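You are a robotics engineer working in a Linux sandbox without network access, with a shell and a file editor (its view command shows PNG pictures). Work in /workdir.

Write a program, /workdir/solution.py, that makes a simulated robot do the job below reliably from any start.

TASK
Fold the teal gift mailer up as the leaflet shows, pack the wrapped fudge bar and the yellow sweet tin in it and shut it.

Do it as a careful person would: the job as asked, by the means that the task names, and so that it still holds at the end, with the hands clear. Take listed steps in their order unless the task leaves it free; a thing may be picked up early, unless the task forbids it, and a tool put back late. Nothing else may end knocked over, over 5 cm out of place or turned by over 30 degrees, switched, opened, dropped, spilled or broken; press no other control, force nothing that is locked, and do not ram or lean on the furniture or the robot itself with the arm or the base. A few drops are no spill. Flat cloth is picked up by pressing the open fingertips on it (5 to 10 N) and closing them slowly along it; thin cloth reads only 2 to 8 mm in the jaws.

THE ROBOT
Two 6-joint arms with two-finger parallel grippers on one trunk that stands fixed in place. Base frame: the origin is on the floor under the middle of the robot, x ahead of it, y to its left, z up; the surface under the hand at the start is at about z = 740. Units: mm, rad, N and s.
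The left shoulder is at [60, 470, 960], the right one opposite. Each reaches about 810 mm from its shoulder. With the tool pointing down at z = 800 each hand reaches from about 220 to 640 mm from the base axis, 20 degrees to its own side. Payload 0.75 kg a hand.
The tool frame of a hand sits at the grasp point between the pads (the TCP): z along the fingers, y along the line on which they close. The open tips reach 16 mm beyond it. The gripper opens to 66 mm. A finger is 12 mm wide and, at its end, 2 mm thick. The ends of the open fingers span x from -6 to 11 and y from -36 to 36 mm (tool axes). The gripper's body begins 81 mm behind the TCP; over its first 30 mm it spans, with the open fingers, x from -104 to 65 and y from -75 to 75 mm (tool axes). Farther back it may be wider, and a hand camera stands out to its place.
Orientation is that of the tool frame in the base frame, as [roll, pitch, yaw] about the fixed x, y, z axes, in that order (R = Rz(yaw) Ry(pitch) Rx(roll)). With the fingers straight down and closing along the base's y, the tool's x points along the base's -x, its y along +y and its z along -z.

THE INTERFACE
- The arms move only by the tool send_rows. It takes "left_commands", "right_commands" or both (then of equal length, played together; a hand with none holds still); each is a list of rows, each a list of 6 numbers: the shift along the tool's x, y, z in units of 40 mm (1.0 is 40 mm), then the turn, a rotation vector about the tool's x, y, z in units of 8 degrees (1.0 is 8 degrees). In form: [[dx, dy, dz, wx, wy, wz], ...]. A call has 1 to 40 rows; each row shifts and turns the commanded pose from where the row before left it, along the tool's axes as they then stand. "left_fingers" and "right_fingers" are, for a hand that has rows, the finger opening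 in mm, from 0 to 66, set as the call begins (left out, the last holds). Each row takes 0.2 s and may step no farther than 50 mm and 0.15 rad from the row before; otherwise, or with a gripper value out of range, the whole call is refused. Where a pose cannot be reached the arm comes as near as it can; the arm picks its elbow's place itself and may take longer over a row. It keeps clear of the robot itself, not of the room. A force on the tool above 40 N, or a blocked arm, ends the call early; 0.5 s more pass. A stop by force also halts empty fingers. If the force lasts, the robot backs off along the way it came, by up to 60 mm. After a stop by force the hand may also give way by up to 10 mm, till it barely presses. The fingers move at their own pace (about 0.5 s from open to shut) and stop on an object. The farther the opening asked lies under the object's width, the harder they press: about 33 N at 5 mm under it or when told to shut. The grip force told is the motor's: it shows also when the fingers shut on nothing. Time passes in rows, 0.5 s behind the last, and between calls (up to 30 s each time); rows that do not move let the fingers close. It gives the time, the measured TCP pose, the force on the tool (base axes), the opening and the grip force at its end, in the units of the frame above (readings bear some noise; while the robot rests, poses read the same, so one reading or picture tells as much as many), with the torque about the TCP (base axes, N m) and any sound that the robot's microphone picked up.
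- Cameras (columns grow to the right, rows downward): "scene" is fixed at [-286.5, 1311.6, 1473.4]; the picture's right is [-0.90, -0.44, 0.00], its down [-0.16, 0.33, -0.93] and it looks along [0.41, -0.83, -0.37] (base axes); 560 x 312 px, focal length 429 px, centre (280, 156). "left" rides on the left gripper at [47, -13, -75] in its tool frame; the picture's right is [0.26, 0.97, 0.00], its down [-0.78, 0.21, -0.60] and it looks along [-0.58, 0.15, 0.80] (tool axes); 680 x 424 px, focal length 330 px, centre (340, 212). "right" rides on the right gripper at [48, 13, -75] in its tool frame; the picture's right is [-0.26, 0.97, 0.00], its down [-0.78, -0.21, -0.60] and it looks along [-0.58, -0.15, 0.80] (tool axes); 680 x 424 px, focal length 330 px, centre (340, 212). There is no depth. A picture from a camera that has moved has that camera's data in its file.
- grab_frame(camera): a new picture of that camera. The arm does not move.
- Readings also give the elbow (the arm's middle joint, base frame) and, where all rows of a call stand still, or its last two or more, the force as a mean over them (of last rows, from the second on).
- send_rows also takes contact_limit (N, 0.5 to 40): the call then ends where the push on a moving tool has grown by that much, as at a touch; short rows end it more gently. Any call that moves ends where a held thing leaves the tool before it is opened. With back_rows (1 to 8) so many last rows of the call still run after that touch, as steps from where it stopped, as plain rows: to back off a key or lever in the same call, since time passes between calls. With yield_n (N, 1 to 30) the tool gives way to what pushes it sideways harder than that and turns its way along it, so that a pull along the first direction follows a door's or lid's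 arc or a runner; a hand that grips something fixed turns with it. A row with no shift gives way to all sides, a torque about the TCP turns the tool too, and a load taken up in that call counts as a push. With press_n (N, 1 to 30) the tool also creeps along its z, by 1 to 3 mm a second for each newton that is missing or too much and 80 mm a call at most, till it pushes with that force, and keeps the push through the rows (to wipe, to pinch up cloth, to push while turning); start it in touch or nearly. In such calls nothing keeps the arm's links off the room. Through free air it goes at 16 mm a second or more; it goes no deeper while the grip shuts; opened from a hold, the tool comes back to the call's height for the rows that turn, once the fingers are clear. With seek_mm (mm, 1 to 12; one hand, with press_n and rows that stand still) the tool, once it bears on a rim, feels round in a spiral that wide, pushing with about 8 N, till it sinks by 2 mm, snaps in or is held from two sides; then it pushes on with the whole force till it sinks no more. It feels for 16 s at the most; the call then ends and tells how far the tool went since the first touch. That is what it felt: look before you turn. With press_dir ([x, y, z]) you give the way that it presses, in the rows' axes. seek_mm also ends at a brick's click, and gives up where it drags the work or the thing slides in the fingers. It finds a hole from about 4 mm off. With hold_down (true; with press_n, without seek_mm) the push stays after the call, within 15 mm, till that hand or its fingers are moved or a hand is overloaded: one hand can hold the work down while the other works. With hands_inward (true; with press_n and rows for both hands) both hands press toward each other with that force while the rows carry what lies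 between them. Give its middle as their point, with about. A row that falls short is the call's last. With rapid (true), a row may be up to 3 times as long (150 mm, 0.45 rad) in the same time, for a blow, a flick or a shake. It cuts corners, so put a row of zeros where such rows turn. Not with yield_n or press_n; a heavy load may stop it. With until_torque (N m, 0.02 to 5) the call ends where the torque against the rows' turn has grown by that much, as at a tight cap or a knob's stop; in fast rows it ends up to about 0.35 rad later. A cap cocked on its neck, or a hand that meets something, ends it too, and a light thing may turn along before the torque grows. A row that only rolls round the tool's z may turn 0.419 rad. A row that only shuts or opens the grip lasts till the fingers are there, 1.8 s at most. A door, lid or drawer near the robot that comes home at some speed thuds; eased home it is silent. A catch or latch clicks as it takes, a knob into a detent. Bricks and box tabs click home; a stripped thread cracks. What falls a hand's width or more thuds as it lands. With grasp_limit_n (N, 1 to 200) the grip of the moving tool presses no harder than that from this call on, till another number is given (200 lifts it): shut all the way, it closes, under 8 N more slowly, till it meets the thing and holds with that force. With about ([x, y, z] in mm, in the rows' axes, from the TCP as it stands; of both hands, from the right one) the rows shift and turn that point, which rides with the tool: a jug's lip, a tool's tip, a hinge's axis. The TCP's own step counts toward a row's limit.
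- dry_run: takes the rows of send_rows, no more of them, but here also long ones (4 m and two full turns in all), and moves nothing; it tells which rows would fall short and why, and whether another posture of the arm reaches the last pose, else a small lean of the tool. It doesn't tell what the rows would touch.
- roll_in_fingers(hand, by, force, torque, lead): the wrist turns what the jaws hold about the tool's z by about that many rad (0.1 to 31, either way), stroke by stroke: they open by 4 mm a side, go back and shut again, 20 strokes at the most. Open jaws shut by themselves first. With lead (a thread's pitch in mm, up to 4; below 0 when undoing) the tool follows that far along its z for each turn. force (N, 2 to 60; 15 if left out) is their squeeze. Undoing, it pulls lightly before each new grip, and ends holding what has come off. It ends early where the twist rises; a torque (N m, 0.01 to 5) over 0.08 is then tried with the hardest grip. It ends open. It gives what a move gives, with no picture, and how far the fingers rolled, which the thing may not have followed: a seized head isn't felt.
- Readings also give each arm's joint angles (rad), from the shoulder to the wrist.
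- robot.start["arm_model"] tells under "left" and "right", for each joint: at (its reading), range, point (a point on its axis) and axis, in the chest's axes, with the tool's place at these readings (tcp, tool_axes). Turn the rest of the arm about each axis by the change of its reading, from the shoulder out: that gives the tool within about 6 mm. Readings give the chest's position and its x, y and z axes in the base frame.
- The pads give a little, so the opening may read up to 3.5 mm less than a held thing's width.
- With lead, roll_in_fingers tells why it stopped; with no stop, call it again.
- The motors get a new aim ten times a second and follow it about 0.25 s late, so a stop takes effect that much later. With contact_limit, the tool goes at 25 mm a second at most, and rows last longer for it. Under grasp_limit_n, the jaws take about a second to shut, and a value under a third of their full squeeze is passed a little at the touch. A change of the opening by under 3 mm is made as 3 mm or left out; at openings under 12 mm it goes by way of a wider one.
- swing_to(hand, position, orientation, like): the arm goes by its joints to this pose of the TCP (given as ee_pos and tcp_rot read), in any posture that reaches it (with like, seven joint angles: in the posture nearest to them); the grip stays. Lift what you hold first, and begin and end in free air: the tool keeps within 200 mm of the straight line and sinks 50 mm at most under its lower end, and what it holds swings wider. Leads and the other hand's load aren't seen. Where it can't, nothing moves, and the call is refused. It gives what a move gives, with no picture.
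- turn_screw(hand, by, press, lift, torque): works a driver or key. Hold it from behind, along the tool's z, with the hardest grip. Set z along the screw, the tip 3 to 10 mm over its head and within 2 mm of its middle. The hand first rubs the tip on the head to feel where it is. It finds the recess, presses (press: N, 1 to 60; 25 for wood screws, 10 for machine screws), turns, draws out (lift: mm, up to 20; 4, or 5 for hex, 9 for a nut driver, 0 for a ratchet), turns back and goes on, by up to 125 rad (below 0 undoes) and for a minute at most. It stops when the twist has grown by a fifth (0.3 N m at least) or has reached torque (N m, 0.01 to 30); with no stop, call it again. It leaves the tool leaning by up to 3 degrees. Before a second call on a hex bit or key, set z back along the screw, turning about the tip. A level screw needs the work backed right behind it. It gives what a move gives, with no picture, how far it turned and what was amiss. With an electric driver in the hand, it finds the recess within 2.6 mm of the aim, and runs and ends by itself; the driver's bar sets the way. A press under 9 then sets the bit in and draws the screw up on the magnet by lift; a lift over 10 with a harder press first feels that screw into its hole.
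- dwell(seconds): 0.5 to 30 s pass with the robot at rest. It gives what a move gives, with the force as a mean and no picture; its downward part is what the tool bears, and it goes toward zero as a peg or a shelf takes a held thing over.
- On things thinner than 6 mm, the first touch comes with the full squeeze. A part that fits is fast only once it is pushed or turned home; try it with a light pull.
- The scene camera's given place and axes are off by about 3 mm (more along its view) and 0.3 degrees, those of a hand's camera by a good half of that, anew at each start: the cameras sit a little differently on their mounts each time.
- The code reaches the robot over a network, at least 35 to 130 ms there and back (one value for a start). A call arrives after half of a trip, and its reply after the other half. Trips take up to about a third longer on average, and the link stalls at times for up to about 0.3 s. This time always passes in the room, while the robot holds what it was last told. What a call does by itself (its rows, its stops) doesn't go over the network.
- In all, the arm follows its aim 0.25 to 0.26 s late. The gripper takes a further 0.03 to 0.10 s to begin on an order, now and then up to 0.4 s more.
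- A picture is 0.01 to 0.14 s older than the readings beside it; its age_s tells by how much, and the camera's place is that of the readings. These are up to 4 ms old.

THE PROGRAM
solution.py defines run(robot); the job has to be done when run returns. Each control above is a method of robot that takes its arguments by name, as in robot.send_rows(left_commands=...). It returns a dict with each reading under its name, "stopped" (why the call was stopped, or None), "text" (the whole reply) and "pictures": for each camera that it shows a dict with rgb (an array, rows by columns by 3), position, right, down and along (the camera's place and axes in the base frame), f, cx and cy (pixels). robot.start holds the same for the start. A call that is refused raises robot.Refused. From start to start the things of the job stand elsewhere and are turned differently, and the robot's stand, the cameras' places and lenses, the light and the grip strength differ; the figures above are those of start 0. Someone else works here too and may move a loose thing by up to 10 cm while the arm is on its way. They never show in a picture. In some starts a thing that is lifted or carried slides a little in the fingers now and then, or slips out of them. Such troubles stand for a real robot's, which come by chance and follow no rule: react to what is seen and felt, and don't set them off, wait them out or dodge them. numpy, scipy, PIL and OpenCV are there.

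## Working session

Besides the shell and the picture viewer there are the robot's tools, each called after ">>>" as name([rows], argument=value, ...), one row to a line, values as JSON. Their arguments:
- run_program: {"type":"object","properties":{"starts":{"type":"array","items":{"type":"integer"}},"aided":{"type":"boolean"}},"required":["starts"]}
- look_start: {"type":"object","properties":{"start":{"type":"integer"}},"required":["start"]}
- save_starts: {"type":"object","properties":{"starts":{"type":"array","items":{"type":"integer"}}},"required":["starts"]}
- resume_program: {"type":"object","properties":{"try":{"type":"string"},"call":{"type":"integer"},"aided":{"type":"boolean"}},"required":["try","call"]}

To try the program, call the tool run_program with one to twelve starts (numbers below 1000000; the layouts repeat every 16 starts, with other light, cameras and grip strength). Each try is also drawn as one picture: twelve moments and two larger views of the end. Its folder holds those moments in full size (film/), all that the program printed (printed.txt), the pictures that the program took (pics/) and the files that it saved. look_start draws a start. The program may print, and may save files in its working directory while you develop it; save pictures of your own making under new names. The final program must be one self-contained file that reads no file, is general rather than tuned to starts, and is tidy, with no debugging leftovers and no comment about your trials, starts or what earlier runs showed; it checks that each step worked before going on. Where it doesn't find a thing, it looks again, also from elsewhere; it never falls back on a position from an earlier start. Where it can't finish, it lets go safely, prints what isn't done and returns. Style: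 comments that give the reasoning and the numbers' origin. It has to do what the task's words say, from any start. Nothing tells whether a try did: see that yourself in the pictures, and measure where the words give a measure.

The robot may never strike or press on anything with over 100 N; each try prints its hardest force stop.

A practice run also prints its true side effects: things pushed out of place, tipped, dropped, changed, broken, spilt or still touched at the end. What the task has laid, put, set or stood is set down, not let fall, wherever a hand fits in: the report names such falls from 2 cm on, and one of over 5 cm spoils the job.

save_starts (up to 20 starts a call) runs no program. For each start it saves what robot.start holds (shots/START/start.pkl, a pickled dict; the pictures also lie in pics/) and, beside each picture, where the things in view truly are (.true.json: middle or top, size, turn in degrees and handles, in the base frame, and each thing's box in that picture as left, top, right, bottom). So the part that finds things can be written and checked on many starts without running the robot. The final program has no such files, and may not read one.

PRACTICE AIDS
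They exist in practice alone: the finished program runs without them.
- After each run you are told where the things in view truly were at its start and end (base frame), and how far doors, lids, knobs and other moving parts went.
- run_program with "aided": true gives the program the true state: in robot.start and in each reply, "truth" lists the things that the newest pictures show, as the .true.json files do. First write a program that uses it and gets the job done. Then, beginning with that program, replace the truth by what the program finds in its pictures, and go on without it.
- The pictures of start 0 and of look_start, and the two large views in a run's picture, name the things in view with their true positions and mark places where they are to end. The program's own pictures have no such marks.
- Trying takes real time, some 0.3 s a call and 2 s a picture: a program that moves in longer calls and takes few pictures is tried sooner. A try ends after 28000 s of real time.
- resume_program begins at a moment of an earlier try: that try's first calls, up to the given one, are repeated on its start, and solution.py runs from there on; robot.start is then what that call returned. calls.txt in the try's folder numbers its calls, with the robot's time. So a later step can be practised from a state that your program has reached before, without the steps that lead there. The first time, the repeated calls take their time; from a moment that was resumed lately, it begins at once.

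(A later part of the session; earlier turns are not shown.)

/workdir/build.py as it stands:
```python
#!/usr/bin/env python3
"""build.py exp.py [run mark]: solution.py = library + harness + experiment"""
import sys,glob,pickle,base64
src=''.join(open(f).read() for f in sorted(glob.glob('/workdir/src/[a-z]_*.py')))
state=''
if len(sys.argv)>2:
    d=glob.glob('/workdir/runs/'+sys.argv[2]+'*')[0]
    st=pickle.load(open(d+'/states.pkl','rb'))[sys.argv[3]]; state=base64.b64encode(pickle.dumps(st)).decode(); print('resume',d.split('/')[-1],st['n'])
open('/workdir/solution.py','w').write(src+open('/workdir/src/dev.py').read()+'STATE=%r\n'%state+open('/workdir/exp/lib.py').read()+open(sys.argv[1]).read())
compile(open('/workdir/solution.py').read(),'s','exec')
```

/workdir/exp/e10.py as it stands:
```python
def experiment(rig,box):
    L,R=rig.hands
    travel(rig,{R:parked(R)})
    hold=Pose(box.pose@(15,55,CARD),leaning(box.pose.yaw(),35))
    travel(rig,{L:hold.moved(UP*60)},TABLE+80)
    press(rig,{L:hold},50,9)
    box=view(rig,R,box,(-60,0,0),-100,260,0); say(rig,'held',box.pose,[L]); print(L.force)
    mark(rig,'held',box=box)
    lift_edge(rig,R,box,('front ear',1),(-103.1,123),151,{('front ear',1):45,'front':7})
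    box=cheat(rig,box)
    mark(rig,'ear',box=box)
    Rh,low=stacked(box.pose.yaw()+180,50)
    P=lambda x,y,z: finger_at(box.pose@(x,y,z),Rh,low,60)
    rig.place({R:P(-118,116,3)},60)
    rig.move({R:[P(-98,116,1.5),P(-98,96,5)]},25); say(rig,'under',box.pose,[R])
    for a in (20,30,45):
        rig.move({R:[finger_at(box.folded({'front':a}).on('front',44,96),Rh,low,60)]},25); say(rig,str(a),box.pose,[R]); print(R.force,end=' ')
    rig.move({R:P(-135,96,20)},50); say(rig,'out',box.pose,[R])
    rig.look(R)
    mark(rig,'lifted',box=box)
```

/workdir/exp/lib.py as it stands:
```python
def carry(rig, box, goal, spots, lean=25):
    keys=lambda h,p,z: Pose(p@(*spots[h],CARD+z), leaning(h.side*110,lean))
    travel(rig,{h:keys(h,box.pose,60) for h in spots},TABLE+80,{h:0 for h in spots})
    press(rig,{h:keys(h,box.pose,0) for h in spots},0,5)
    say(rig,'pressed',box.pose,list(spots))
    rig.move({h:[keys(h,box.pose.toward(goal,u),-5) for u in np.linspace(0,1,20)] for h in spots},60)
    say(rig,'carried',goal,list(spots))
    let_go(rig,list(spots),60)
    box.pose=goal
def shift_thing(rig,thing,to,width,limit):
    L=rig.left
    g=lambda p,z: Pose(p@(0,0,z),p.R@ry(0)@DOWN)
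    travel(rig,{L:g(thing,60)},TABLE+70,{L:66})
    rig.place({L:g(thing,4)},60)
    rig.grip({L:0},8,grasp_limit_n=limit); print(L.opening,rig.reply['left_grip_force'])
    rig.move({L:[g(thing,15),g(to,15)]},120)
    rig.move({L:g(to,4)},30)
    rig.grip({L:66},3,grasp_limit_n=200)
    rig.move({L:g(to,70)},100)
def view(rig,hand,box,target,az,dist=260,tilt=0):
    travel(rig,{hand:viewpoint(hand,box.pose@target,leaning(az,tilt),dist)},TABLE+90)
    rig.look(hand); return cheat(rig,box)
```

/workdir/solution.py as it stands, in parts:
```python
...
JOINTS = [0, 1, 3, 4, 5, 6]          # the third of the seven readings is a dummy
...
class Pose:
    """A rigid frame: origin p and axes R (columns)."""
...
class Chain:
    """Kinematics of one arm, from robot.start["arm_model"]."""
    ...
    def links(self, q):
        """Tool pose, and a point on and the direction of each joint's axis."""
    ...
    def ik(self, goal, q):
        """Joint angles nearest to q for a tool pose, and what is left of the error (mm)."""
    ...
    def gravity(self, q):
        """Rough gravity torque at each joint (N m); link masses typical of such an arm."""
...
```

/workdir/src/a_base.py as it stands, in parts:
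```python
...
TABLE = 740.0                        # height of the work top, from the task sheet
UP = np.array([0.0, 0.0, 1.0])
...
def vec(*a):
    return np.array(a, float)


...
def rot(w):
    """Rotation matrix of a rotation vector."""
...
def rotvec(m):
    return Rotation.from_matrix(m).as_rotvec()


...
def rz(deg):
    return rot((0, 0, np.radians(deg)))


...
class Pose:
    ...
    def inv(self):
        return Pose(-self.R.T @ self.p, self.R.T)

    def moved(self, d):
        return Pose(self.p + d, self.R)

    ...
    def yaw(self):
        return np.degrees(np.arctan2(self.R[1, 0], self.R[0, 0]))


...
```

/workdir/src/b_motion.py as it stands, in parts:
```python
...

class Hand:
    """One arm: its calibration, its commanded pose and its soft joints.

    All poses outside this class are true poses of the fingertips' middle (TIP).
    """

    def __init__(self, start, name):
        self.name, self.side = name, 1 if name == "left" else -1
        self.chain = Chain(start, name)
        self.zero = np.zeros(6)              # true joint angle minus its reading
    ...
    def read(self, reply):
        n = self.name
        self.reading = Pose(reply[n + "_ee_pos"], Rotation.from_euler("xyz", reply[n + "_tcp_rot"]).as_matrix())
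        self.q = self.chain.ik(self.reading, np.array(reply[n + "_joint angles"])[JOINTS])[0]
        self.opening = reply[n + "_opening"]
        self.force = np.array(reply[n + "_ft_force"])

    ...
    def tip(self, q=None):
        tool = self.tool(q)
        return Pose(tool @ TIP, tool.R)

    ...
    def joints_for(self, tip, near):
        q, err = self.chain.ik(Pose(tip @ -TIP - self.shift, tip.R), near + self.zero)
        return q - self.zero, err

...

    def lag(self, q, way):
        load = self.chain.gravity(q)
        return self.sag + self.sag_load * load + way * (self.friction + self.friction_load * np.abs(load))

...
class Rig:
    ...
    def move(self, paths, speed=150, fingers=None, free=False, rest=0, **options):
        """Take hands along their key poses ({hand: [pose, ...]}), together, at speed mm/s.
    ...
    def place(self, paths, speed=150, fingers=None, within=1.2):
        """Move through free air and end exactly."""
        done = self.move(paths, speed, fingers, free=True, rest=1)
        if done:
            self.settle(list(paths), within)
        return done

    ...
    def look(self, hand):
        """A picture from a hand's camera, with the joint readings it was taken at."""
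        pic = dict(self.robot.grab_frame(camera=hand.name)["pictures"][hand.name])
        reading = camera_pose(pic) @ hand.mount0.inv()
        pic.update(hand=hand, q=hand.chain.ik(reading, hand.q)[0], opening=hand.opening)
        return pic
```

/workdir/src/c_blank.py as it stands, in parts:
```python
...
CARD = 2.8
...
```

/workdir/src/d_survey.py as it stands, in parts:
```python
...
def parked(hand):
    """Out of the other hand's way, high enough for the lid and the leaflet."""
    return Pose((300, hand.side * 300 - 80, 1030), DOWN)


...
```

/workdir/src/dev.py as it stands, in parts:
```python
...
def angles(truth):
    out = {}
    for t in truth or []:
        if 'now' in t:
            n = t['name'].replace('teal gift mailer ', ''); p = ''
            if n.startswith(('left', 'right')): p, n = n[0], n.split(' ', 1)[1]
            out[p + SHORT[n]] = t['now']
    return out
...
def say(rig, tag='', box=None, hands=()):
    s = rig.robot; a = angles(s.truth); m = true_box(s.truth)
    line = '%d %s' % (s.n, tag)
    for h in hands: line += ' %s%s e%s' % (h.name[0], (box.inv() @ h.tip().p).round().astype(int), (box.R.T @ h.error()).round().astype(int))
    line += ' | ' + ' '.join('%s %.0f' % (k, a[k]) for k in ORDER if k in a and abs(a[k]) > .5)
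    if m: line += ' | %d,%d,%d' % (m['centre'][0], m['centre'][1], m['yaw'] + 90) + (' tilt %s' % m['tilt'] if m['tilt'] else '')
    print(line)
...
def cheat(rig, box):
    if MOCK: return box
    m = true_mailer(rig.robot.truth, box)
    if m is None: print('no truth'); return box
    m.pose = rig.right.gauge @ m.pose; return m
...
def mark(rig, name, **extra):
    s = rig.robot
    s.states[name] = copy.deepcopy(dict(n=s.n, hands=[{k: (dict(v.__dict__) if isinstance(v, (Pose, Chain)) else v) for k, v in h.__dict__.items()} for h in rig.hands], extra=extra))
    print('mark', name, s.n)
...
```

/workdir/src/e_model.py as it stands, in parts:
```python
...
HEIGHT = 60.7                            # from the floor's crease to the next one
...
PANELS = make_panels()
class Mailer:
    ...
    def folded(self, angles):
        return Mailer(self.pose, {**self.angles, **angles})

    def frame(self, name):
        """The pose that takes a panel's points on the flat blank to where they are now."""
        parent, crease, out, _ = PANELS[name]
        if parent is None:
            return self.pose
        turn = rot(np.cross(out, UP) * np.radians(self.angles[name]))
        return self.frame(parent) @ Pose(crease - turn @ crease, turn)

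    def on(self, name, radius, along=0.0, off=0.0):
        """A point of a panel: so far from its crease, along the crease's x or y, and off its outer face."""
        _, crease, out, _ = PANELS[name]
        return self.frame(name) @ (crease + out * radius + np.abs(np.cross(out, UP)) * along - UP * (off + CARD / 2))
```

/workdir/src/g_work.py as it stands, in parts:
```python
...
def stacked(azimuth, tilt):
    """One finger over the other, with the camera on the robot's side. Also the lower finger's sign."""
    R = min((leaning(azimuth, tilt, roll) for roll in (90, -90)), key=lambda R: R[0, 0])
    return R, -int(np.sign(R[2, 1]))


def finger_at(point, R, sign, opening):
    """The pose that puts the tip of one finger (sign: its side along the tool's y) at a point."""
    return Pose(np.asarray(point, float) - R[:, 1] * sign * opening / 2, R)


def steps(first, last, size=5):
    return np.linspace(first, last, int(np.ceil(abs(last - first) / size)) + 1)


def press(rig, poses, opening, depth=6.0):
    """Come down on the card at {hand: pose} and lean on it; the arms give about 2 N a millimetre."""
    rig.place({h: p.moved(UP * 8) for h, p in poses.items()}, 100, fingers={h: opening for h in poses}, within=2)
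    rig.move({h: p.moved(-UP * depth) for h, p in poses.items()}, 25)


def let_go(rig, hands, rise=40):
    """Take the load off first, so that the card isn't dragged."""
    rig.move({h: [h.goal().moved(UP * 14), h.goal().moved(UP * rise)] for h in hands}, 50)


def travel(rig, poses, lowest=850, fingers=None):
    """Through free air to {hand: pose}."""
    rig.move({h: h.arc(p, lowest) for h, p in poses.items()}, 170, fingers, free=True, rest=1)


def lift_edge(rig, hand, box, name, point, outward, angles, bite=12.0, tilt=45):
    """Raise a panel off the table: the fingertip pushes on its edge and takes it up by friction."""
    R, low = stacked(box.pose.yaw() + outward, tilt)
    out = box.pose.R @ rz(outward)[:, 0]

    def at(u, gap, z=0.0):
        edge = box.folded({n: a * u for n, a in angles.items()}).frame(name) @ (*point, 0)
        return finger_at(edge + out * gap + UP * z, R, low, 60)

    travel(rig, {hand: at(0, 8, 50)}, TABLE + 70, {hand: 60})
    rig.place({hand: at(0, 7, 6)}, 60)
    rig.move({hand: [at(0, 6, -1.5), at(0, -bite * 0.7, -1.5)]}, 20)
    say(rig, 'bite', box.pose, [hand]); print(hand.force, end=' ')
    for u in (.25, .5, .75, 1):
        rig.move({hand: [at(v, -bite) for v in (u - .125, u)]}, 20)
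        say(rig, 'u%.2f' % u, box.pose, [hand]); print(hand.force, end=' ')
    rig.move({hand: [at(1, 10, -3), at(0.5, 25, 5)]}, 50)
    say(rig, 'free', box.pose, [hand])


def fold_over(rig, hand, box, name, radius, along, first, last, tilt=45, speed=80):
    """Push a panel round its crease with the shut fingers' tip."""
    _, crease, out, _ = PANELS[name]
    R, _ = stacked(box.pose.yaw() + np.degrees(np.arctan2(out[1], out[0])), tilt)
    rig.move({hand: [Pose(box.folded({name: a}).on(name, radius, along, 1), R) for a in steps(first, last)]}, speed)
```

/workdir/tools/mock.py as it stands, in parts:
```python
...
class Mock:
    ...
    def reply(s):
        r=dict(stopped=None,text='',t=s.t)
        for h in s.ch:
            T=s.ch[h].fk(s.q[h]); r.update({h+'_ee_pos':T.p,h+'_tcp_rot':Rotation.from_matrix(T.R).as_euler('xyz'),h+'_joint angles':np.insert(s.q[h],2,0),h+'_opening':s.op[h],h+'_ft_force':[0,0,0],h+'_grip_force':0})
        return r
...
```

>>> resume_program(try="016_start13", call=85, aided=true)

```text
start 13: the program ran to its end; ended at 258 s after 60 calls; force stops 12, the hardest at 56 N; side effects: none; picture: runs/023_start13/film.png
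truly, at the start (base frame, mm): teal gift mailer middle [327.0, -157.0, 741.0], turned -77.0 degrees; wrapped fudge bar middle [303.0, 149.0, 749.0], turned 3.0 degrees; teal gift mailer inside top [331.0, -156.0, 743.0], turned -77.0 degrees; yellow sweet tin middle [497.0, 104.0, 749.0], turned 19.0 degrees; teal gift mailer left inner wall middle [285.0, 24.0, 741.0], turned to 0.0 degrees (shut 90.0, open 0.0); teal gift mailer left wall top middle [293.0, -8.0, 741.0], turned to 0.0 degrees (shut 90.0, open 0.0); teal gift mailer left back ear middle [383.0, -33.0, 741.0], turned to 0.0 degrees (shut 90.0, open 0.0); teal gift mailer left outer wall middle [300.0, -41.0, 741.0], turned to -0.0 degrees (shut 90.0, open 0.0); teal gift mailer right outer wall middle [354.0, -273.0, 741.0], turned to -0.0 degrees (shut 90.0, open 0.0); teal gift mailer right wall top middle [361.0, -306.0, 741.0], turned to 0.0 degrees (shut 90.0, open 0.0); teal gift mailer right back ear middle [432.0, -244.0, 741.0], turned to 0.0 degrees (shut 90.0, open 0.0); teal gift mailer right inner wall middle [369.0, -338.0, 741.0], turned to 0.0 degrees (shut 90.0, open 0.0); teal gift mailer left lid wing middle [467.0, -23.0, 741.0], turned to 0.0 degrees (shut 90.0, open 0.0); teal gift mailer right front ear middle [271.0, -281.0, 741.0], turned to -0.0 degrees (shut 90.0, open 0.0); teal gift mailer back wall middle [409.0, -138.0, 741.0], turned to -0.0 degrees (shut 90.0, open 0.0); teal gift mailer left front ear middle [222.0, -70.0, 741.0], turned to -0.0 degrees (shut 90.0, open 0.0)
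truly, at the end (base frame, mm): teal gift mailer middle [393.0, -36.0, 742.0], turned -3.0 degrees; wrapped fudge bar middle [261.0, 305.0, 749.0], turned -1.0 degrees; teal gift mailer inside top [393.0, -32.0, 743.0], turned -3.0 degrees; yellow sweet tin middle [546.0, 313.0, 749.0], turned 0.0 degrees; teal gift mailer right front ear middle [497.0, -124.0, 742.0], turned to 0.0 degrees (shut 90.0, open 0.0); teal gift mailer front wall middle [389.0, -120.0, 742.0], turned to -0.0 degrees (shut 90.0, open 0.0); teal gift mailer right outer wall middle [512.0, -42.0, 742.0], turned to 0.0 degrees (shut 90.0, open 0.0); teal gift mailer right wall top middle [546.0, -43.0, 742.0], turned to 0.0 degrees (shut 90.0, open 0.0); teal gift mailer right inner wall middle [579.0, -45.0, 742.0], turned to 0.0 degrees (shut 90.0, open 0.0); teal gift mailer left front ear middle [281.0, -114.0, 742.0], turned to 0.2 degrees (shut 90.0, open 0.0); teal gift mailer right back ear middle [505.0, 41.0, 742.0], turned to 0.2 degrees (shut 90.0, open 0.0); teal gift mailer back wall middle [397.0, 48.0, 742.0], turned to -0.0 degrees (shut 90.0, open 0.0); teal gift mailer left outer wall middle [274.0, -31.0, 742.0], turned to -0.0 degrees (shut 90.0, open 0.0); teal gift mailer left wall top middle [240.0, -30.0, 742.0], turned to 0.4 degrees (shut 90.0, open 0.0); teal gift mailer left lid wing middle [301.0, 135.0, 742.0], turned to 0.0 degrees (shut 90.0, open 0.0); teal gift mailer tuck flap middle [404.0, 208.0, 742.0], turned to 0.0 degrees (shut 90.0, open 0.0)
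truly, parts that move: teal gift mailer left inner wall turns from 90 (shut) to 0 (open) degrees: 0 at the start, 0 to 0 on the way, 0 at the end; teal gift mailer left wall top turns from 90 (shut) to 0 (open) degrees: 0 at the start, 0 to 0.4 on the way, 0.4 at the end; teal gift mailer left back ear turns from 90 (shut) to 0 (open) degrees: 0 at the start, 0 to 0 on the way, -0 at the end; teal gift mailer left outer wall turns from 90 (shut) to 0 (open) degrees: -0 at the start, -0 to -0 on the way, -0 at the end; teal gift mailer right outer wall turns from 90 (shut) to 0 (open) degrees: -0 at the start, -0 to -0 on the way, 0 at the end; teal gift mailer right wall top turns from 90 (shut) to 0 (open) degrees: 0 at the start, 0 to 0 on the way, 0 at the end; teal gift mailer right back ear turns from 90 (shut) to 0 (open) degrees: 0 at the start, 0 to 0.2 on the way, 0.2 at the end; teal gift mailer right inner wall turns from 90 (shut) to 0 (open) degrees: 0 at the start, 0 to 0 on the way, 0 at the end
1  5.9]
   STOP 113 stopped in row 4 (right hand): the force on the tool passed its limit at 56 N (the readings are from after the stop); the commanded pose is now the me
(0, 0, -9) [-2.1  1.   1.5] [-2.3 -1.8  3.7]
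   STOP 114 stopped in row 4 (right hand): the force on the tool passed its limit at 50 N (the readings are from after the stop); the commanded pose is now the me
(4, 0, -9) [-2.5  1.2  1.6] [-0.7  0.7 -1. ]
   STOP 115 stopped in row 5 (right hand): the force on the tool passed its limit at 52 N (the readings are from after the stop); the commanded pose is now the me
(-4, 0, -9) [-2.8  1.4  1.6] [-1.2 -1.9  3.3]
   STOP 116 stopped in row 4 (right hand): the force on the tool passed its limit at 47 N (the readings are from after the stop); the commanded pose is now the me
(0, 0, -9) [-2.7  1.4  1.5] [-1.2 -1.2  4.5]
   STOP 117 stopped in row 4 (right hand): the force on the tool passed its limit at 46 N (the readings are from after the stop); the commanded pose is now the me
(0, 4, -9) [-2.7  1.4  1.6] [-1.2 -0.4  3.6]
   STOP 118 stopped in row 4 (right hand): the force on the tool passed its limit at 42 N (the readings are from after the stop); the commanded pose is now the me
(0, -4, -9) [-2.6  1.4  1.5] [-0.7 -1.7  6.2]
   STOP 119 stopped in row 4 (right hand): the force on the tool passed its limit at 52 N (the readings are from after the stop); the commanded pose is now the me
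(0, 0, -9) [-2.4  1.6  2. ] [0.1 1.3 1.7]
   STOP 120 stopped in row 4 (right hand): the force on the tool passed its limit at 54 N (the readings are from after the stop); the commanded pose is now the me
(0, 0, -6) [-2.5  1.6  1.6] [-1.9 -2.3  5.1]
(0, 0, -3) [-2.5  1.7  1.3] [-10.2 -14.4  28.8]
(0, 0, 0) [-2.8  1.8  1.6] [ 0.7  1.5 -1.1]
(0, 0, 3) [-3.6  1.3  1.5] [ 1.1  1.5 -6.3]
(0, 0, 6) [-3.5  0.4  3.7] [ 2.1  1.1 -7.4]
(0, 0, 0) [1.2 0.8 2.4] [-9.  -4.4  4.2]
(0, 0, -3) [1.4 0.8 2.4] [-10.8  -5.    7. ]
(0, 0, -6) [1.4 0.8 2.4] [-12.9  -5.3  11.2]
(0, 0, -9) [1.5 0.8 2.3] [-14.8  -7.9  16. ]
(4, 0, -9) [1.6 0.8 2.5] [-18.4  -9.3  16.5]
(-4, 0, -9) [1.5 0.5 2.5] [8.3 3.3 4.6]
(0, 0, -9) [1.6 0.6 2.7] [-13.5  -6.5  14. ]
(0, 4, -9) [1.8 0.7 2.6] [-14.  -10.2  16.6]
(0, -4, -9) [1.5 0.8 2.5] [6.7 3.9 4.4]
(0, 0, -9) [1.6 0.8 2.6] [-13.1  -8.   14.7]
(0, 0, -6) [1.5 0.8 2.4] [ 0.4 -0.8  1.6]
(0, 0, -3) [0.5 0.4 2.6] [-1.3 -1.2 -1.1]
(0, 0, 0) [0.2 0.4 2.8] [ 6.6  1.8 -4. ]
(0, 0, 3) [-0.4  0.1  3.1] [ 8.6  4.2 -4.2]
(0, 0, 6) [-0.3  0.3  6.2] [ 9.2  4.9 -5.6]
```

```bash
cd /workdir && cat > tools/k1.py <<'E'
import sys,pickle,glob; sys.path.insert(0,'/workdir')
from solution import *
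np.set_printoptions(precision=3)
st=pickle.load(open('shots/13/start.pkl','rb')); ch=Chain(st,'right')
log,pics=pickle.load(open('runs/023_start13/log.pkl','rb'))
E=[];T=[];G=[];Q=[]
for n,name,r in log:
    if name!='send_rows' or r['stopped']: continue
    q=np.array(r['right_joint angles'])[JOINTS]
    q=ch.ik(Pose(r['right_ee_pos'],Rotation.from_euler('xyz',r['right_tcp_rot']).as_matrix()),q)[0]
    qc=ch.ik(Pose(*r['cmd']['right'][:2]),q)[0]
    tool,pts,ax=ch.links(q)
    tau=np.cross(ax,tool.p-pts)@np.array(r['right_ft_force'])/1000+ax@np.array(r['right_torque'])
    E.append(qc-q);T.append(tau);G.append(ch.gravity(q));Q.append(n)
    if '-v' in sys.argv: print(n,((qc-q)*1000).round(1),tau.round(2))
E,T,G=map(np.array,(E,T,G))
for j in range(6):
    A=np.c_[E[:,j],G[:,j],np.ones(len(E))]; c,*_=np.linalg.lstsq(A,T[:,j],rcond=None)
    print(j,c,'rms',np.std(A@c-T[:,j]).round(3),'range',T[:,j].min().round(2),T[:,j].max().round(2),'G',G[:,j].min().round(2),G[:,j].max().round(2))
E
python3 tools/k1.py -v | cut -c1-110
```

```text
86 [ 0.9  2.4 -2.5 -7.5  5.8 10.1] [ 0.39 -0.41 -2.37  0.27 -1.1  -0.08]
87 [-3.9  6.9  9.9 -0.7 -3.4 -1.7] [ 0.1  -1.17 -0.89  0.3   0.17  0.03]
88 [-4.4  7.6  0.5 -0.8 -1.4 -3.1] [ 0.16 -0.45  0.84 -0.16  0.61  0.04]
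89 [-3.8 18.4 -0.5  2.6 -7.2 -8.2] [ 0.04 -3.52  0.41 -0.02  1.31  0.07]
90 [ -0.8  25.4  -2.5   3.2 -13.9  -8.9] [-0.4  -5.22  1.31 -0.19  2.03  0.18]
91 [  1.7  32.8  -4.2   6.3 -20.4  -9.3] [-0.6  -7.34  1.62 -0.3   2.74  0.17]
92 [  6.1  39.   -6.    4.8 -30.1  -6.8] [-0.77 -8.69  2.44 -0.58  3.45  0.15]
94 [ 20.1  35.6   8.7 -10.  -24.3  -1.9] [-1.93 -9.69 -2.44  0.65  2.11  0.13]
95 [  5.3  40.2  -9.  -11.4 -19.4   2.7] [ 0.37 -7.91  2.26 -0.32  3.54  0.07]
97 [  1.7  36.9   0.2  -8.9 -23.5   1.3] [-0.18 -8.71 -0.7   0.47  2.76  0.2 ]
98 [ 17.3  38.7  -8.3  -6.8 -26.6  17.1] [-1.38 -8.64  0.96 -0.34  3.11 -0.03]
99 [ 11.1  12.3   1.5  -8.5 -10.2   4.1] [-0.66 -2.76 -0.25 -0.01  0.75 -0.06]
100 [  9.9   4.    4.8 -15.3  -5.9  12.3] [-0.99 -2.48 -1.66  0.31  0.01 -0.04]
101 [  7.5  -3.6   7.  -17.7   0.4  13.6] [-0.54 -0.74 -1.97  0.42 -0.53 -0.09]
102 [  6.6 -10.9   6.8 -16.1   2.7  15.6] [-0.56  0.44 -1.9   0.35 -1.11 -0.06]
103 [  5.2 -14.6   1.2 -13.2   4.5  14.1] [-0.71  1.87 -0.92  0.04 -1.35 -0.04]
104 [  3.4 -13.7 -10.9  -6.7   3.3   9.7] [-0.08  2.04  1.11 -0.41 -0.34 -0.06]
105 [  1.4   6.3   5.3 -44.4   7.8  35.5] [-0.33 -0.68 -0.66  0.14  0.    0.07]
106 [-1.4  8.3 -4.3 -2.5  7.7  2.5] [ 0.13 -0.93  0.9  -0.06 -0.06  0.05]
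107 [ 0.1  5.9 -5.2 -6.1  0.   8.9] [ 0.43 -0.12  0.97 -0.07 -0.07  0.1 ]
108 [ 9.3 -7.2 -2.4 -0.4  5.5  2.5] [-0.4   0.91  0.54  0.07 -0.49  0.04]
109 [  1.   13.    6.2 -22.2  13.3  10. ] [-0.36 -1.36 -1.53  0.19  0.46  0.04]
110 [  1.   18.   -3.2  10.   11.7 -11.3] [ 0.24 -4.27  2.32 -0.22  0.24  0.09]
121 [  2.   24.1 -17.  -15.2 -18.8  15.1] [-0.48 -5.61  3.5  -0.29  0.32 -0.02]
122 [ 2.   0.2 -0.2 10.3 -1.7 -0.6] [ 0.17  0.06 -0.51 -0.03  0.1  -0.06]
123 [  2.1 -11.7   3.    4.3  -6.3   6.8] [ 0.07  1.53  0.05 -0.02 -0.28 -0.04]
124 [  3.1 -13.2   3.    1.5  -4.    7.8] [-0.15  1.79  0.03 -0.06 -0.42 -0.12]
125 [  0.8 -13.2  -8.7 -19.4  -1.5  27.9] [-0.06  0.92  0.55 -0.11 -0.17 -0.07]
126 [-2.7 -4.1 -7.9 -4.9  1.7 -3.2] [0.5  0.77 3.02 0.03 2.16 0.13]
127 [ 1.6 -7.8  1.6  4.9 -9.3 -6.4] [ 0.45  0.49  3.02 -0.14  2.4   0.1 ]
128 [  3.1 -32.5   3.2   2.4  -1.5  -4.6] [-0.39  0.32 -2.17  0.04 -2.01  0.09]
129 [ -5.8 -18.7  -7.9  -0.8   1.7  -1.4] [ 0.28  1.25  1.67 -0.08  0.78  0.03]
130 [-4.5 -0.6 -8.5 -1.9 -0.7 -2.7] [ 0.41 -0.    2.5  -0.13  2.12  0.14]
131 [-4.2  5.2 -8.7 -1.4 -5.5 -3.1] [ 0.64 -1.04  2.49 -0.03  2.58  0.13]
132 [ -3.9  10.7  -8.7  -1.6 -11.4  -4.3] [ 1.04 -2.74  2.21  0.27  3.14  0.13]
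133 [ -3.3  15.2  -7.3  -2.5 -18.4  -5. ] [ 0.45 -4.5   2.15  0.12  3.91  0.13]
134 [ -5.4  17.4 -14.3 -11.1 -21.8   3.5] [ 0.77 -3.98  3.28  0.2   4.7   0.14]
135 [  9.8 -16.   17.4   0.2 -17.9  -4.7] [-0.89 -3.9  -3.85  0.29 -1.38  0.14]
136 [ -2.9  15.9  -7.2  -8.  -15.5   2.2] [ 0.68 -3.92  1.94  0.38  3.47  0.09]
137 [ 12.4  18.9 -13.7  -0.5 -15.8   2.2] [-0.61 -4.83  2.01 -0.24  3.93 -0.02]
138 [-11.3 -13.4  11.4  -6.6 -15.8  -7. ] [-0.19 -3.54 -3.38  0.46 -1.11  0.11]
139 [  5.6  14.2  -3.7  -1.6 -17.9   5.8] [ 0.13 -4.24  1.85  0.    3.55 -0.08]
140 [  4.  -18.    0.9  -0.9 -11.1   6.3] [-0.37 -0.81 -0.37 -0.06  0.07 -0.09]
141 [  3.  -22.2   4.   -0.4  -7.8   6.6] [-0.1   0.76  0.69 -0.13  0.17 -0.11]
142 [  3.  -27.3   6.   -1.7  -3.1   8.7] [-0.89  0.48 -1.52 -0.24 -1.59 -0.13]
143 [  3.2 -33.    6.7  -2.2  -1.6   8.7] [-0.44  0.   -2.44  0.08 -2.14 -0.1 ]
144 [  3.2 -32.5   6.2  -3.2  -0.6  11. ] [-0.33  0.51 -2.44  0.1  -2.41 -0.09]
145 [  2.8 -35.4  -3.4  -5.2  -4.    7.1] [ 0.35  1.96  1.   -0.04 -0.19 -0.11]
0 [-74.875   0.      0.031] rms 0.366 range -1.93 1.04 G 0.0 0.0
1 [-146.795   -0.491    1.682] rms 1.455 range -9.69 2.04 G 3.18 8.8
2 [-222.368   -0.114    0.325] rms 0.994 range -3.85 3.5 G 1.18 3.99
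3 [-9.481 -0.207 -0.065] rms 0.236 range -0.58 0.65 G -0.3 0.05
4 [-110.24    -0.555   -0.095] rms 1.432 range -2.41 4.7 G -0.43 0.02
5 [-6.18   0.633  0.046] rms 0.077 range -0.13 0.2 G -0.0 0.03
```

```bash
cd /workdir && python3 - <<'E'
s=open('src/b_motion.py').read()
s=s.replace('''class Hand:
''','''STIFFNESS = vec(90, 265, 240, 40, 95, 20)     # N m/rad of each joint: reported torque over its lag


class Hand:
''',1)
s=s.replace('''    def lag(self, q, way):''','''    def loaded(self, tip, force):
        """Where to send the fingertips so that, held up at tip, they push with this force."""
        q = self.joints_for(tip, self.aim)[0]
        _, points, axes = self.chain.links(q + self.zero)
        return self.tip(q + np.cross(axes, tip.p - points) @ force / 1000 / STIFFNESS)

    def lag(self, q, way):''')
open('src/b_motion.py','w').write(s)
s=open('src/g_work.py').read()
a=s.index('def press'); b=s.index('def let_go')
s=s[:a]+'''def press(rig, poses, opening, force=10.0):
    """Come straight down on the card at {hand: pose} and lean on it."""
    rig.place({h: p.moved(UP * 8) for h, p in poses.items()}, 100, fingers={h: opening for h in poses}, within=2)
    rig.move({h: [p, h.loaded(p, -UP * force)] for h, p in poses.items()}, 25)


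'''+s[b:]
a=s.index('def lift_edge'); b=s.index('def fold_over')
s=s[:a]+'''def lift_edge(rig, hand, box, name, point, outward, angles, push=6.0, lift=1.5, tilt=40):
    """Raise a panel off the table: the fingertip pushes on its edge and takes it up by friction."""
    R, low = stacked(box.pose.yaw() + outward, tilt)
    out = box.pose.R @ rz(outward)[:, 0]

    def at(u, gap, z=0.0):
        edge = box.folded({n: a * u for n, a in angles.items()}).frame(name) @ (*point, 0)
        return finger_at(edge + out * gap + UP * z, R, low, 60)

    travel(rig, {hand: at(0, 8, 50)}, TABLE + 70, {hand: 60})
    rig.place({hand: at(0, 3.5, 5)}, 60)
    rig.move({hand: [at(0, 3.5, -0.5), at(0, -1, -0.5), hand.loaded(at(0, -1, 0), -push * out)]}, 15)
    say(rig, 'bite', box.pose, [hand]); print(hand.force, end=' ')
    for u in (.25, .5, .75, 1):
        rig.move({hand: [hand.loaded(at(v, 0), UP * lift - push * out) for v in (u - .125, u)]}, 20)
        say(rig, 'u%.2f' % u, box.pose, [hand]); print(hand.force, end=' ')
    rig.move({hand: [at(1, 10, -3), at(0.5, 25, 5)]}, 50)
    say(rig, 'free', box.pose, [hand])


'''+s[b:]
open('src/g_work.py','w').write(s)
E
sed -i 's/press(rig,{L:hold},50,9)/press(rig,{L:hold},50,12)/' exp/e10.py; ./build.py exp/e10.py 016 turned && python3 tools/mock.py 13 | grep '!!'
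```

```text
resume 016_start13 85
   !! call 92 {'right singular': np.float64(-0.07)}
```

>>> resume_program(try="016_start13", call=85, aided=true)

```text
start 13: the program ran to its end; ended at 219 s after 27 calls; force stops 0; side effects: giftbox is still touched; picture: runs/024_start13/film.png
truly, at the start (base frame, mm): teal gift mailer middle [327.0, -157.0, 741.0], turned -77.0 degrees; wrapped fudge bar middle [303.0, 149.0, 749.0], turned 3.0 degrees; teal gift mailer inside top [331.0, -156.0, 743.0], turned -77.0 degrees; yellow sweet tin middle [497.0, 104.0, 749.0], turned 19.0 degrees; teal gift mailer left inner wall middle [285.0, 24.0, 741.0], turned to 0.0 degrees (shut 90.0, open 0.0); teal gift mailer left wall top middle [293.0, -8.0, 741.0], turned to 0.0 degrees (shut 90.0, open 0.0); teal gift mailer left back ear middle [383.0, -33.0, 741.0], turned to 0.0 degrees (shut 90.0, open 0.0); teal gift mailer left outer wall middle [300.0, -41.0, 741.0], turned to -0.0 degrees (shut 90.0, open 0.0); teal gift mailer right outer wall middle [354.0, -273.0, 741.0], turned to -0.0 degrees (shut 90.0, open 0.0); teal gift mailer right wall top middle [361.0, -306.0, 741.0], turned to 0.0 degrees (shut 90.0, open 0.0); teal gift mailer right back ear middle [432.0, -244.0, 741.0], turned to 0.0 degrees (shut 90.0, open 0.0); teal gift mailer right inner wall middle [369.0, -338.0, 741.0], turned to 0.0 degrees (shut 90.0, open 0.0); teal gift mailer left lid wing middle [467.0, -23.0, 741.0], turned to 0.0 degrees (shut 90.0, open 0.0); teal gift mailer right front ear middle [271.0, -281.0, 741.0], turned to -0.0 degrees (shut 90.0, open 0.0); teal gift mailer back wall middle [409.0, -138.0, 741.0], turned to -0.0 degrees (shut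 90.0, open 0.0); teal gift mailer left front ear middle [222.0, -70.0, 741.0], turned to -0.0 degrees (shut 90.0, open 0.0)
truly, at the end (base frame, mm): teal gift mailer middle [400.0, -32.0, 741.0], turned -3.0 degrees; wrapped fudge bar middle [261.0, 305.0, 749.0], turned -1.0 degrees; teal gift mailer inside top [400.0, -28.0, 743.0], turned -3.0 degrees; yellow sweet tin middle [546.0, 313.0, 749.0], turned 0.0 degrees; teal gift mailer left outer wall middle [281.0, -26.0, 742.0], turned to 0.1 degrees (shut 90.0, open 0.0); teal gift mailer left front ear middle [287.0, -109.0, 741.0], turned to 0.0 degrees (shut 90.0, open 0.0); teal gift mailer left back ear middle [296.0, 56.0, 742.0], turned to 0.1 degrees (shut 90.0, open 0.0); teal gift mailer back wall middle [404.0, 52.0, 741.0], turned to 0.0 degrees (shut 90.0, open 0.0); teal gift mailer left wall top middle [247.0, -24.0, 742.0], turned to 0.3 degrees (shut 90.0, open 0.0); teal gift mailer front wall middle [396.0, -116.0, 741.0], turned to 0.0 degrees (shut 90.0, open 0.0); teal gift mailer left inner wall middle [214.0, -22.0, 742.0], turned to 0.0 degrees (shut 90.0, open 0.0); teal gift mailer left lid wing middle [309.0, 140.0, 742.0], turned to 0.1 degrees (shut 90.0, open 0.0); teal gift mailer lid middle [408.0, 134.0, 742.0], turned to -0.0 degrees (shut 90.0, open 0.0); teal gift mailer right back ear middle [512.0, 45.0, 742.0], turned to 0.2 degrees (shut 90.0, open 0.0); teal gift mailer right outer wall middle [519.0, -38.0, 742.0], turned to 0.1 degrees (shut 90.0, open 0.0); teal gift mailer right front ear middle [504.0, -120.0, 742.0], turned to 0.2 degrees (shut 90.0, open 0.0)
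truly, parts that move: teal gift mailer left inner wall turns from 90 (shut) to 0 (open) degrees: 0 at the start, 0 to 0 on the way, 0 at the end; teal gift mailer left wall top turns from 90 (shut) to 0 (open) degrees: 0 at the start, 0 to 0.4 on the way, 0.3 at the end; teal gift mailer left back ear turns from 90 (shut) to 0 (open) degrees: 0 at the start, 0 to 0.1 on the way, 0.1 at the end; teal gift mailer left outer wall turns from 90 (shut) to 0 (open) degrees: -0 at the start, -0 to 0.1 on the way, 0.1 at the end; teal gift mailer right outer wall turns from 90 (shut) to 0 (open) degrees: -0 at the start, -0 to 0.2 on the way, 0.1 at the end; teal gift mailer right wall top turns from 90 (shut) to 0 (open) degrees: 0 at the start, 0 to 0 on the way, 0 at the end; teal gift mailer right back ear turns from 90 (shut) to 0 (open) degrees: 0 at the start, 0 to 0.2 on the way, 0.2 at the end; teal gift mailer right inner wall turns from 90 (shut) to 0 (open) degrees: 0 at the start, 0 to 0 on the way, 0 at the end
93 held l[15 55  5] e[-11  -7  21] |  | 393,-37,87
[-1.4  3.2 15.3]
mark held 93
98 bite r[-82 110  23] e[-6  3 -2] |  | 393,-37,87
[-5.3 -6.7  2.6] 99 u0.25 r[-79 108  34] e[-4  1 -2] |  | 393,-37,87
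[ 0.6  0.2 -6.9] 100 u0.50 r[-75 104  45] e[-1 -1  0] |  | 393,-37,87
[-2.  -0.6 -6.5] 101 u0.75 r[-74 101  53] e[-1 -1  0] |  | 393,-37,87
[-2.  -0.1 -6.5] 102 u1.00 r[-74  97  60] e[-2 -1  0] |  | 393,-37,87
[-1.6 -0.4 -5.7] 103 free r[-104  120   43] e[ 0 -2  1] |  | 393,-37,87
mark ear 103
107 under r[-84 110  25] e[-5 14 -3] |  | 399,-32,87
108 20 r[-75  99  39] e[1 3 1] |  | 400,-32,87
[-1.9 -1.4 -5.8] 109 30 r[-73  97  46] e[0 1 0] |  | 400,-32,87
[-0.2 -2.1 -6.3] 110 45 r[-66  96  55] e[0 0 1] |  | 400,-32,87
[ 0.1 -1.3 -5.7] 111 out r[-114   95   46] e[ 1 -1  3] |  | 400,-32,87
mark lifted 112
```

```bash
cd /workdir && cat > exp/e12.py <<'E'
def experiment(rig,box):
    L,R=rig.hands
    Rh,low=stacked(box.pose.yaw()+151,40)
    P=lambda x,y,z: finger_at(box.pose@(x,y,z),Rh,low,60)
    def where(): 
        t=R.tip(); return box.pose.inv()@(t.p+t.R[:,1]*low*R.opening/2)
    travel(rig,{R:P(-115,130,50)},TABLE+70,{R:60})
    for x,y in ((-122,134),(-107,128),(-90,112)):
        rig.place({R:P(x,y,9)},60); print('above',where(),end=' ')
        rig.move({R:[P(x,y,1),R.loaded(P(x,y,1),-4*UP)]},15,rest=1); print('down',where(),R.force)
        rig.move({R:P(x,y,9)},30)
    out=rz(151)[:,0]; e=vec(-103.1,123,0)
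    rig.place({R:P(*(e+out*5+UP*6))},60)
    for g,z in ((5,0),(2,0),(-1,0),(-4,0),(-7,1),(-8,3),(-9,5),(-9,8),(-9,12)):
        rig.move({R:P(*(e+out*g+UP*z))},15); w=where()-e; print(g,z,'gap %.1f z %.1f'%(w@out,w[2]),R.force,rig.reply['right_grip_force'],angles(rig.robot.truth).get('lFE'))
    rig.look(R)
E
./build.py exp/e12.py 024 held && python3 tools/mock.py 13 | grep '!!'
```

```text
resume 024_start13 93
   !! call 94 {'right singular': np.float64(-0.08)}
```

>>> resume_program(try="024_start13", call=93, aided=true)

```text
start 13: the program ran to its end; ended at 224 s after 28 calls; force stops 3, the hardest at 43 N; side effects: giftbox is still touched; picture: runs/025_start13/film.png
truly, at the start (base frame, mm): teal gift mailer middle [327.0, -157.0, 741.0], turned -77.0 degrees; wrapped fudge bar middle [303.0, 149.0, 749.0], turned 3.0 degrees; teal gift mailer inside top [331.0, -156.0, 743.0], turned -77.0 degrees; yellow sweet tin middle [497.0, 104.0, 749.0], turned 19.0 degrees; teal gift mailer left inner wall middle [285.0, 24.0, 741.0], turned to 0.0 degrees (shut 90.0, open 0.0); teal gift mailer left wall top middle [293.0, -8.0, 741.0], turned to 0.0 degrees (shut 90.0, open 0.0); teal gift mailer left back ear middle [383.0, -33.0, 741.0], turned to 0.0 degrees (shut 90.0, open 0.0); teal gift mailer left outer wall middle [300.0, -41.0, 741.0], turned to -0.0 degrees (shut 90.0, open 0.0); teal gift mailer right outer wall middle [354.0, -273.0, 741.0], turned to -0.0 degrees (shut 90.0, open 0.0); teal gift mailer right wall top middle [361.0, -306.0, 741.0], turned to 0.0 degrees (shut 90.0, open 0.0); teal gift mailer right back ear middle [432.0, -244.0, 741.0], turned to 0.0 degrees (shut 90.0, open 0.0); teal gift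 mailer right inner wall middle [369.0, -338.0, 741.0], turned to 0.0 degrees (shut 90.0, open 0.0); teal gift mailer left lid wing middle [467.0, -23.0, 741.0], turned to 0.0 degrees (shut 90.0, open 0.0); teal gift mailer right front ear middle [271.0, -281.0, 741.0], turned to -0.0 degrees (shut 90.0, open 0.0); teal gift mailer back wall middle [409.0, -138.0, 741.0], turned to -0.0 degrees (shut 90.0, open 0.0); teal gift mailer left front ear middle [222.0, -70.0, 741.0], turned to -0.0 degrees (shut 90.0, open 0.0)
truly, at the end (base frame, mm): teal gift mailer middle [396.0, -35.0, 741.0], turned -3.0 degrees; wrapped fudge bar middle [261.0, 305.0, 749.0], turned -1.0 degrees; teal gift mailer inside top [396.0, -31.0, 743.0], turned -3.0 degrees; teal gift mailer left front ear middle [283.0, -112.0, 742.0], turned to 0.0 degrees (shut 90.0, open 0.0); teal gift mailer left outer wall middle [277.0, -29.0, 742.0], turned to 0.0 degrees (shut 90.0, open 0.0); teal gift mailer left back ear middle [291.0, 53.0, 742.0], turned to 0.1 degrees (shut 90.0, open 0.0); teal gift mailer back wall middle [400.0, 49.0, 742.0], turned to 0.0 degrees (shut 90.0, open 0.0); teal gift mailer left wall top middle [243.0, -28.0, 742.0], turned to 0.4 degrees (shut 90.0, open 0.0); teal gift mailer front wall middle [392.0, -118.0, 742.0], turned to 0.0 degrees (shut 90.0, open 0.0); teal gift mailer left inner wall middle [210.0, -26.0, 742.0], turned to 0.0 degrees (shut 90.0, open 0.0); teal gift mailer left lid wing middle [304.0, 136.0, 742.0], turned to 0.0 degrees (shut 90.0, open 0.0); teal gift mailer lid middle [403.0, 131.0, 742.0], turned to -0.0 degrees (shut 90.0, open 0.0); teal gift mailer right outer wall middle [515.0, -40.0, 742.0], turned to 0.0 degrees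 (shut 90.0, open 0.0); teal gift mailer right back ear middle [508.0, 43.0, 742.0], turned to 0.2 degrees (shut 90.0, open 0.0); teal gift mailer right front ear middle [500.0, -122.0, 742.0], turned to 0.0 degrees (shut 90.0, open 0.0); teal gift mailer right wall top middle [548.0, -42.0, 742.0], turned to 0.0 degrees (shut 90.0, open 0.0)
truly, parts that move: teal gift mailer left inner wall turns from 90 (shut) to 0 (open) degrees: 0 at the start, 0 to 0 on the way, 0 at the end; teal gift mailer left wall top turns from 90 (shut) to 0 (open) degrees: 0 at the start, 0 to 0.4 on the way, 0.4 at the end; teal gift mailer left back ear turns from 90 (shut) to 0 (open) degrees: 0 at the start, 0 to 0.1 on the way, 0.1 at the end; teal gift mailer left outer wall turns from 90 (shut) to 0 (open) degrees: -0 at the start, -0 to -0 on the way, 0 at the end; teal gift mailer right outer wall turns from 90 (shut) to 0 (open) degrees: -0 at the start, -0 to -0 on the way, 0 at the end; teal gift mailer right wall top turns from 90 (shut) to 0 (open) degrees: 0 at the start, 0 to 0 on the way, 0 at the end; teal gift mailer right back ear turns from 90 (shut) to 0 (open) degrees: 0 at the start, 0 to 0.2 on the way, 0.2 at the end; teal gift mailer right inner wall turns from 90 (shut) to 0 (open) degrees: 0 at the start, 0 to 0 on the way, 0 at the end
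above [-121.7  132.6   10.1] down [-123.5  135.6    1.7] [-2.9 -2.5 14.9]
above [-106.   126.7    9.5] down [-107.9  126.9    1.4] [-1.3 -1.4  9.2]
above [-89.4 111.3   9.1] down [-88.7 111.2   4.3] [-2.3 -3.4 13.4]
5 0 gap 6.1 z 1.5 [ -5.9 -10.   14.1] 0.1 0.0
2 0 gap 6.0 z 1.4 [-10.6 -17.5  20.4] 0.0 0.0
-1 0 gap 6.0 z 1.4 [-11.8 -19.8  23.3] 0.1 0.0
   STOP 115 stopped in row 2 (right hand): the force on the tool passed its limit at 43 N (the readings are from after the stop); the commanded pose is now the me
-4 0 gap 6.1 z 1.5 [-0.9 -3.3  5.7] 0.1 0.0
   STOP 116 stopped in row 5 (right hand): the force on the tool passed its limit at 42 N (the readings are from after the stop); the commanded pose is now the me
-7 1 gap 6.0 z 1.5 [-2.  -3.3  5.9] 0.0 0.0
   STOP 117 stopped in row 5 (right hand): the force on the tool passed its limit at 40 N (the readings are from after the stop); the commanded pose is now the me
-8 3 gap 5.9 z 1.5 [-2.  -3.4  5.1] 0.0 0.0
-9 5 gap -0.3 z 1.7 [-2.9 -6.2  2.6] 0.0 0.0
-9 8 gap -5.1 z 4.9 [ 1.8  0.1 -4.9] 0.1 0.0
-9 12 gap -7.3 z 9.9 [ 2.7  3.2 -7.2] 0.1 0.0
```

```bash
cd /workdir && python3 - <<'E'
s=open('src/b_motion.py').read()
s=s.replace('''    def loaded(self, tip, force):
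        """Where to send the fingertips so that, held up at tip, they push with this force."""''','''    def loaded(self, tip, force, point=None):
        """Where to send the fingertips so that, held up at tip, they push with this force (at a point)."""''')
s=s.replace("np.cross(axes, tip.p - points) @ force","np.cross(axes, (tip.p if point is None else point) - self.shift - points) @ force")
open('src/b_motion.py','w').write(s)
s=open('src/g_work.py').read()
a=s.index('def fold_over')
s=s[:a]+'''def curl(rig, hand, box, name, length, along, angle=40, weight=14, squeeze=10, start=1.5):
    """Bend a flat panel up: one finger stands on its crease, the other squeezes its edge, and the hand rocks."""
    _, crease, out, _ = PANELS[name]
    azimuth = box.pose.yaw() + np.degrees(np.arctan2(out[1], out[0]))
    foot = box.on(name, length - 61, along, -CARD)
    R0, outer = stacked(azimuth, 5)
    axis = np.cross(UP, rz(azimuth)[:, 0])

    def rocked(tilt, opening, force):
        pose = finger_at(foot, rot(axis * np.radians(tilt - 5)) @ R0, -outer, opening)
        return hand.loaded(pose, -UP * force, foot) if force else pose

    travel(rig, {hand: rocked(start, 66, 0).moved(UP * 60)}, TABLE + 80, {hand: 66})
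    rig.place({hand: rocked(start, 66, 0).moved(UP * 8)}, 80)
    rig.move({hand: [rocked(start, 66, 0), rocked(start, 66, weight)]}, 25)
    say(rig, 'down', box.pose, [hand]); print(hand.force, np.degrees(rotvec(hand.tip().R @ R0.T) @ axis) + 5, end=' ')
    rig.move({hand: rocked(start, 60, weight)}, fingers={hand: 50}, rest=5, grasp_limit_n=squeeze)
    say(rig, 'shut', box.pose, [hand]); print(hand.opening, rig.reply[hand.name + '_grip_force'], end=' ')
    width = hand.opening
    for a in steps(start, -angle, 8)[1:]:
        rig.move({hand: [rocked(a + 4, width, weight), rocked(a, width, weight)]}, 60)
        say(rig, 'a%d' % a, box.pose, [hand]); print(hand.force, hand.opening, rig.reply[hand.name + '_grip_force'], end=' ')
    rig.move({hand: rocked(-angle, 66, 3)}, fingers={hand: 66}, rest=2, grasp_limit_n=200)
    let_go(rig, [hand], 50)
    say(rig, 'free', box.pose, [hand])


'''+s[a:]
open('src/g_work.py','w').write(s)
E
cat > exp/e12.py <<'E'
def experiment(rig,box):
    L,R=rig.hands
    box=view(rig,R,box,(-60,0,0),-100,260,0)
    travel(rig,{R:parked(R)})
    curl(rig,L,box,'front',HEIGHT,25)
    box=cheat(rig,box)
    mark(rig,'curled',box=box)
E
./build.py exp/e12.py 016 turned && python3 tools/mock.py 13 | grep -a '!!\|Err\|Fail'
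```

```text
resume 016_start13 85Traceback (most recent call last):
  File "/workdir/tools/mock.py", line 80, in <module>
    if __name__=='__main__': main(int(sys.argv[1]))
                             ~~~~^^^^^^^^^^^^^^^^^^
  File "/workdir/tools/mock.py", line 79, in main
    S.experiment(rig,**extra); print('\nmock time %.0f s, %d calls'%(m.t,m.n))
    ~~~~~~~~~~~~^^^^^^^^^^^^^
  File "/workdir/solution.py", line 982, in experiment
    curl(rig,L,box,'front',HEIGHT,25)
    ~~~~^^^^^^^^^^^^^^^^^^^^^^^^^^^^^
  File "/workdir/solution.py", line 821, in curl
    travel(rig, {hand: rocked(start, 66, 0).moved(UP * 60)}, TABLE + 80, {hand: 66})
    ~~~~~~^^^^^^^^^^^^^^^^^^^^^^^^^^^^^^^^^^^^^^^^^^^^^^^^^^^^^^^^^^^^^^^^^^^^^^^^^^
  File "/workdir/solution.py", line 786, in travel
    rig.move({h: h.arc(p, lowest) for h, p in poses.items()}, 170, fingers, free=True, rest=1)
                 ~~~~~^^^^^^^^^^^
  File "/workdir/solution.py", line 213, in arc
    raise Failed("the %s hand cannot reach %s" % (self.name, np.round(tip.p)))
solution.Failed: the left hand cannot reach [ 369. -117.  802.]
```

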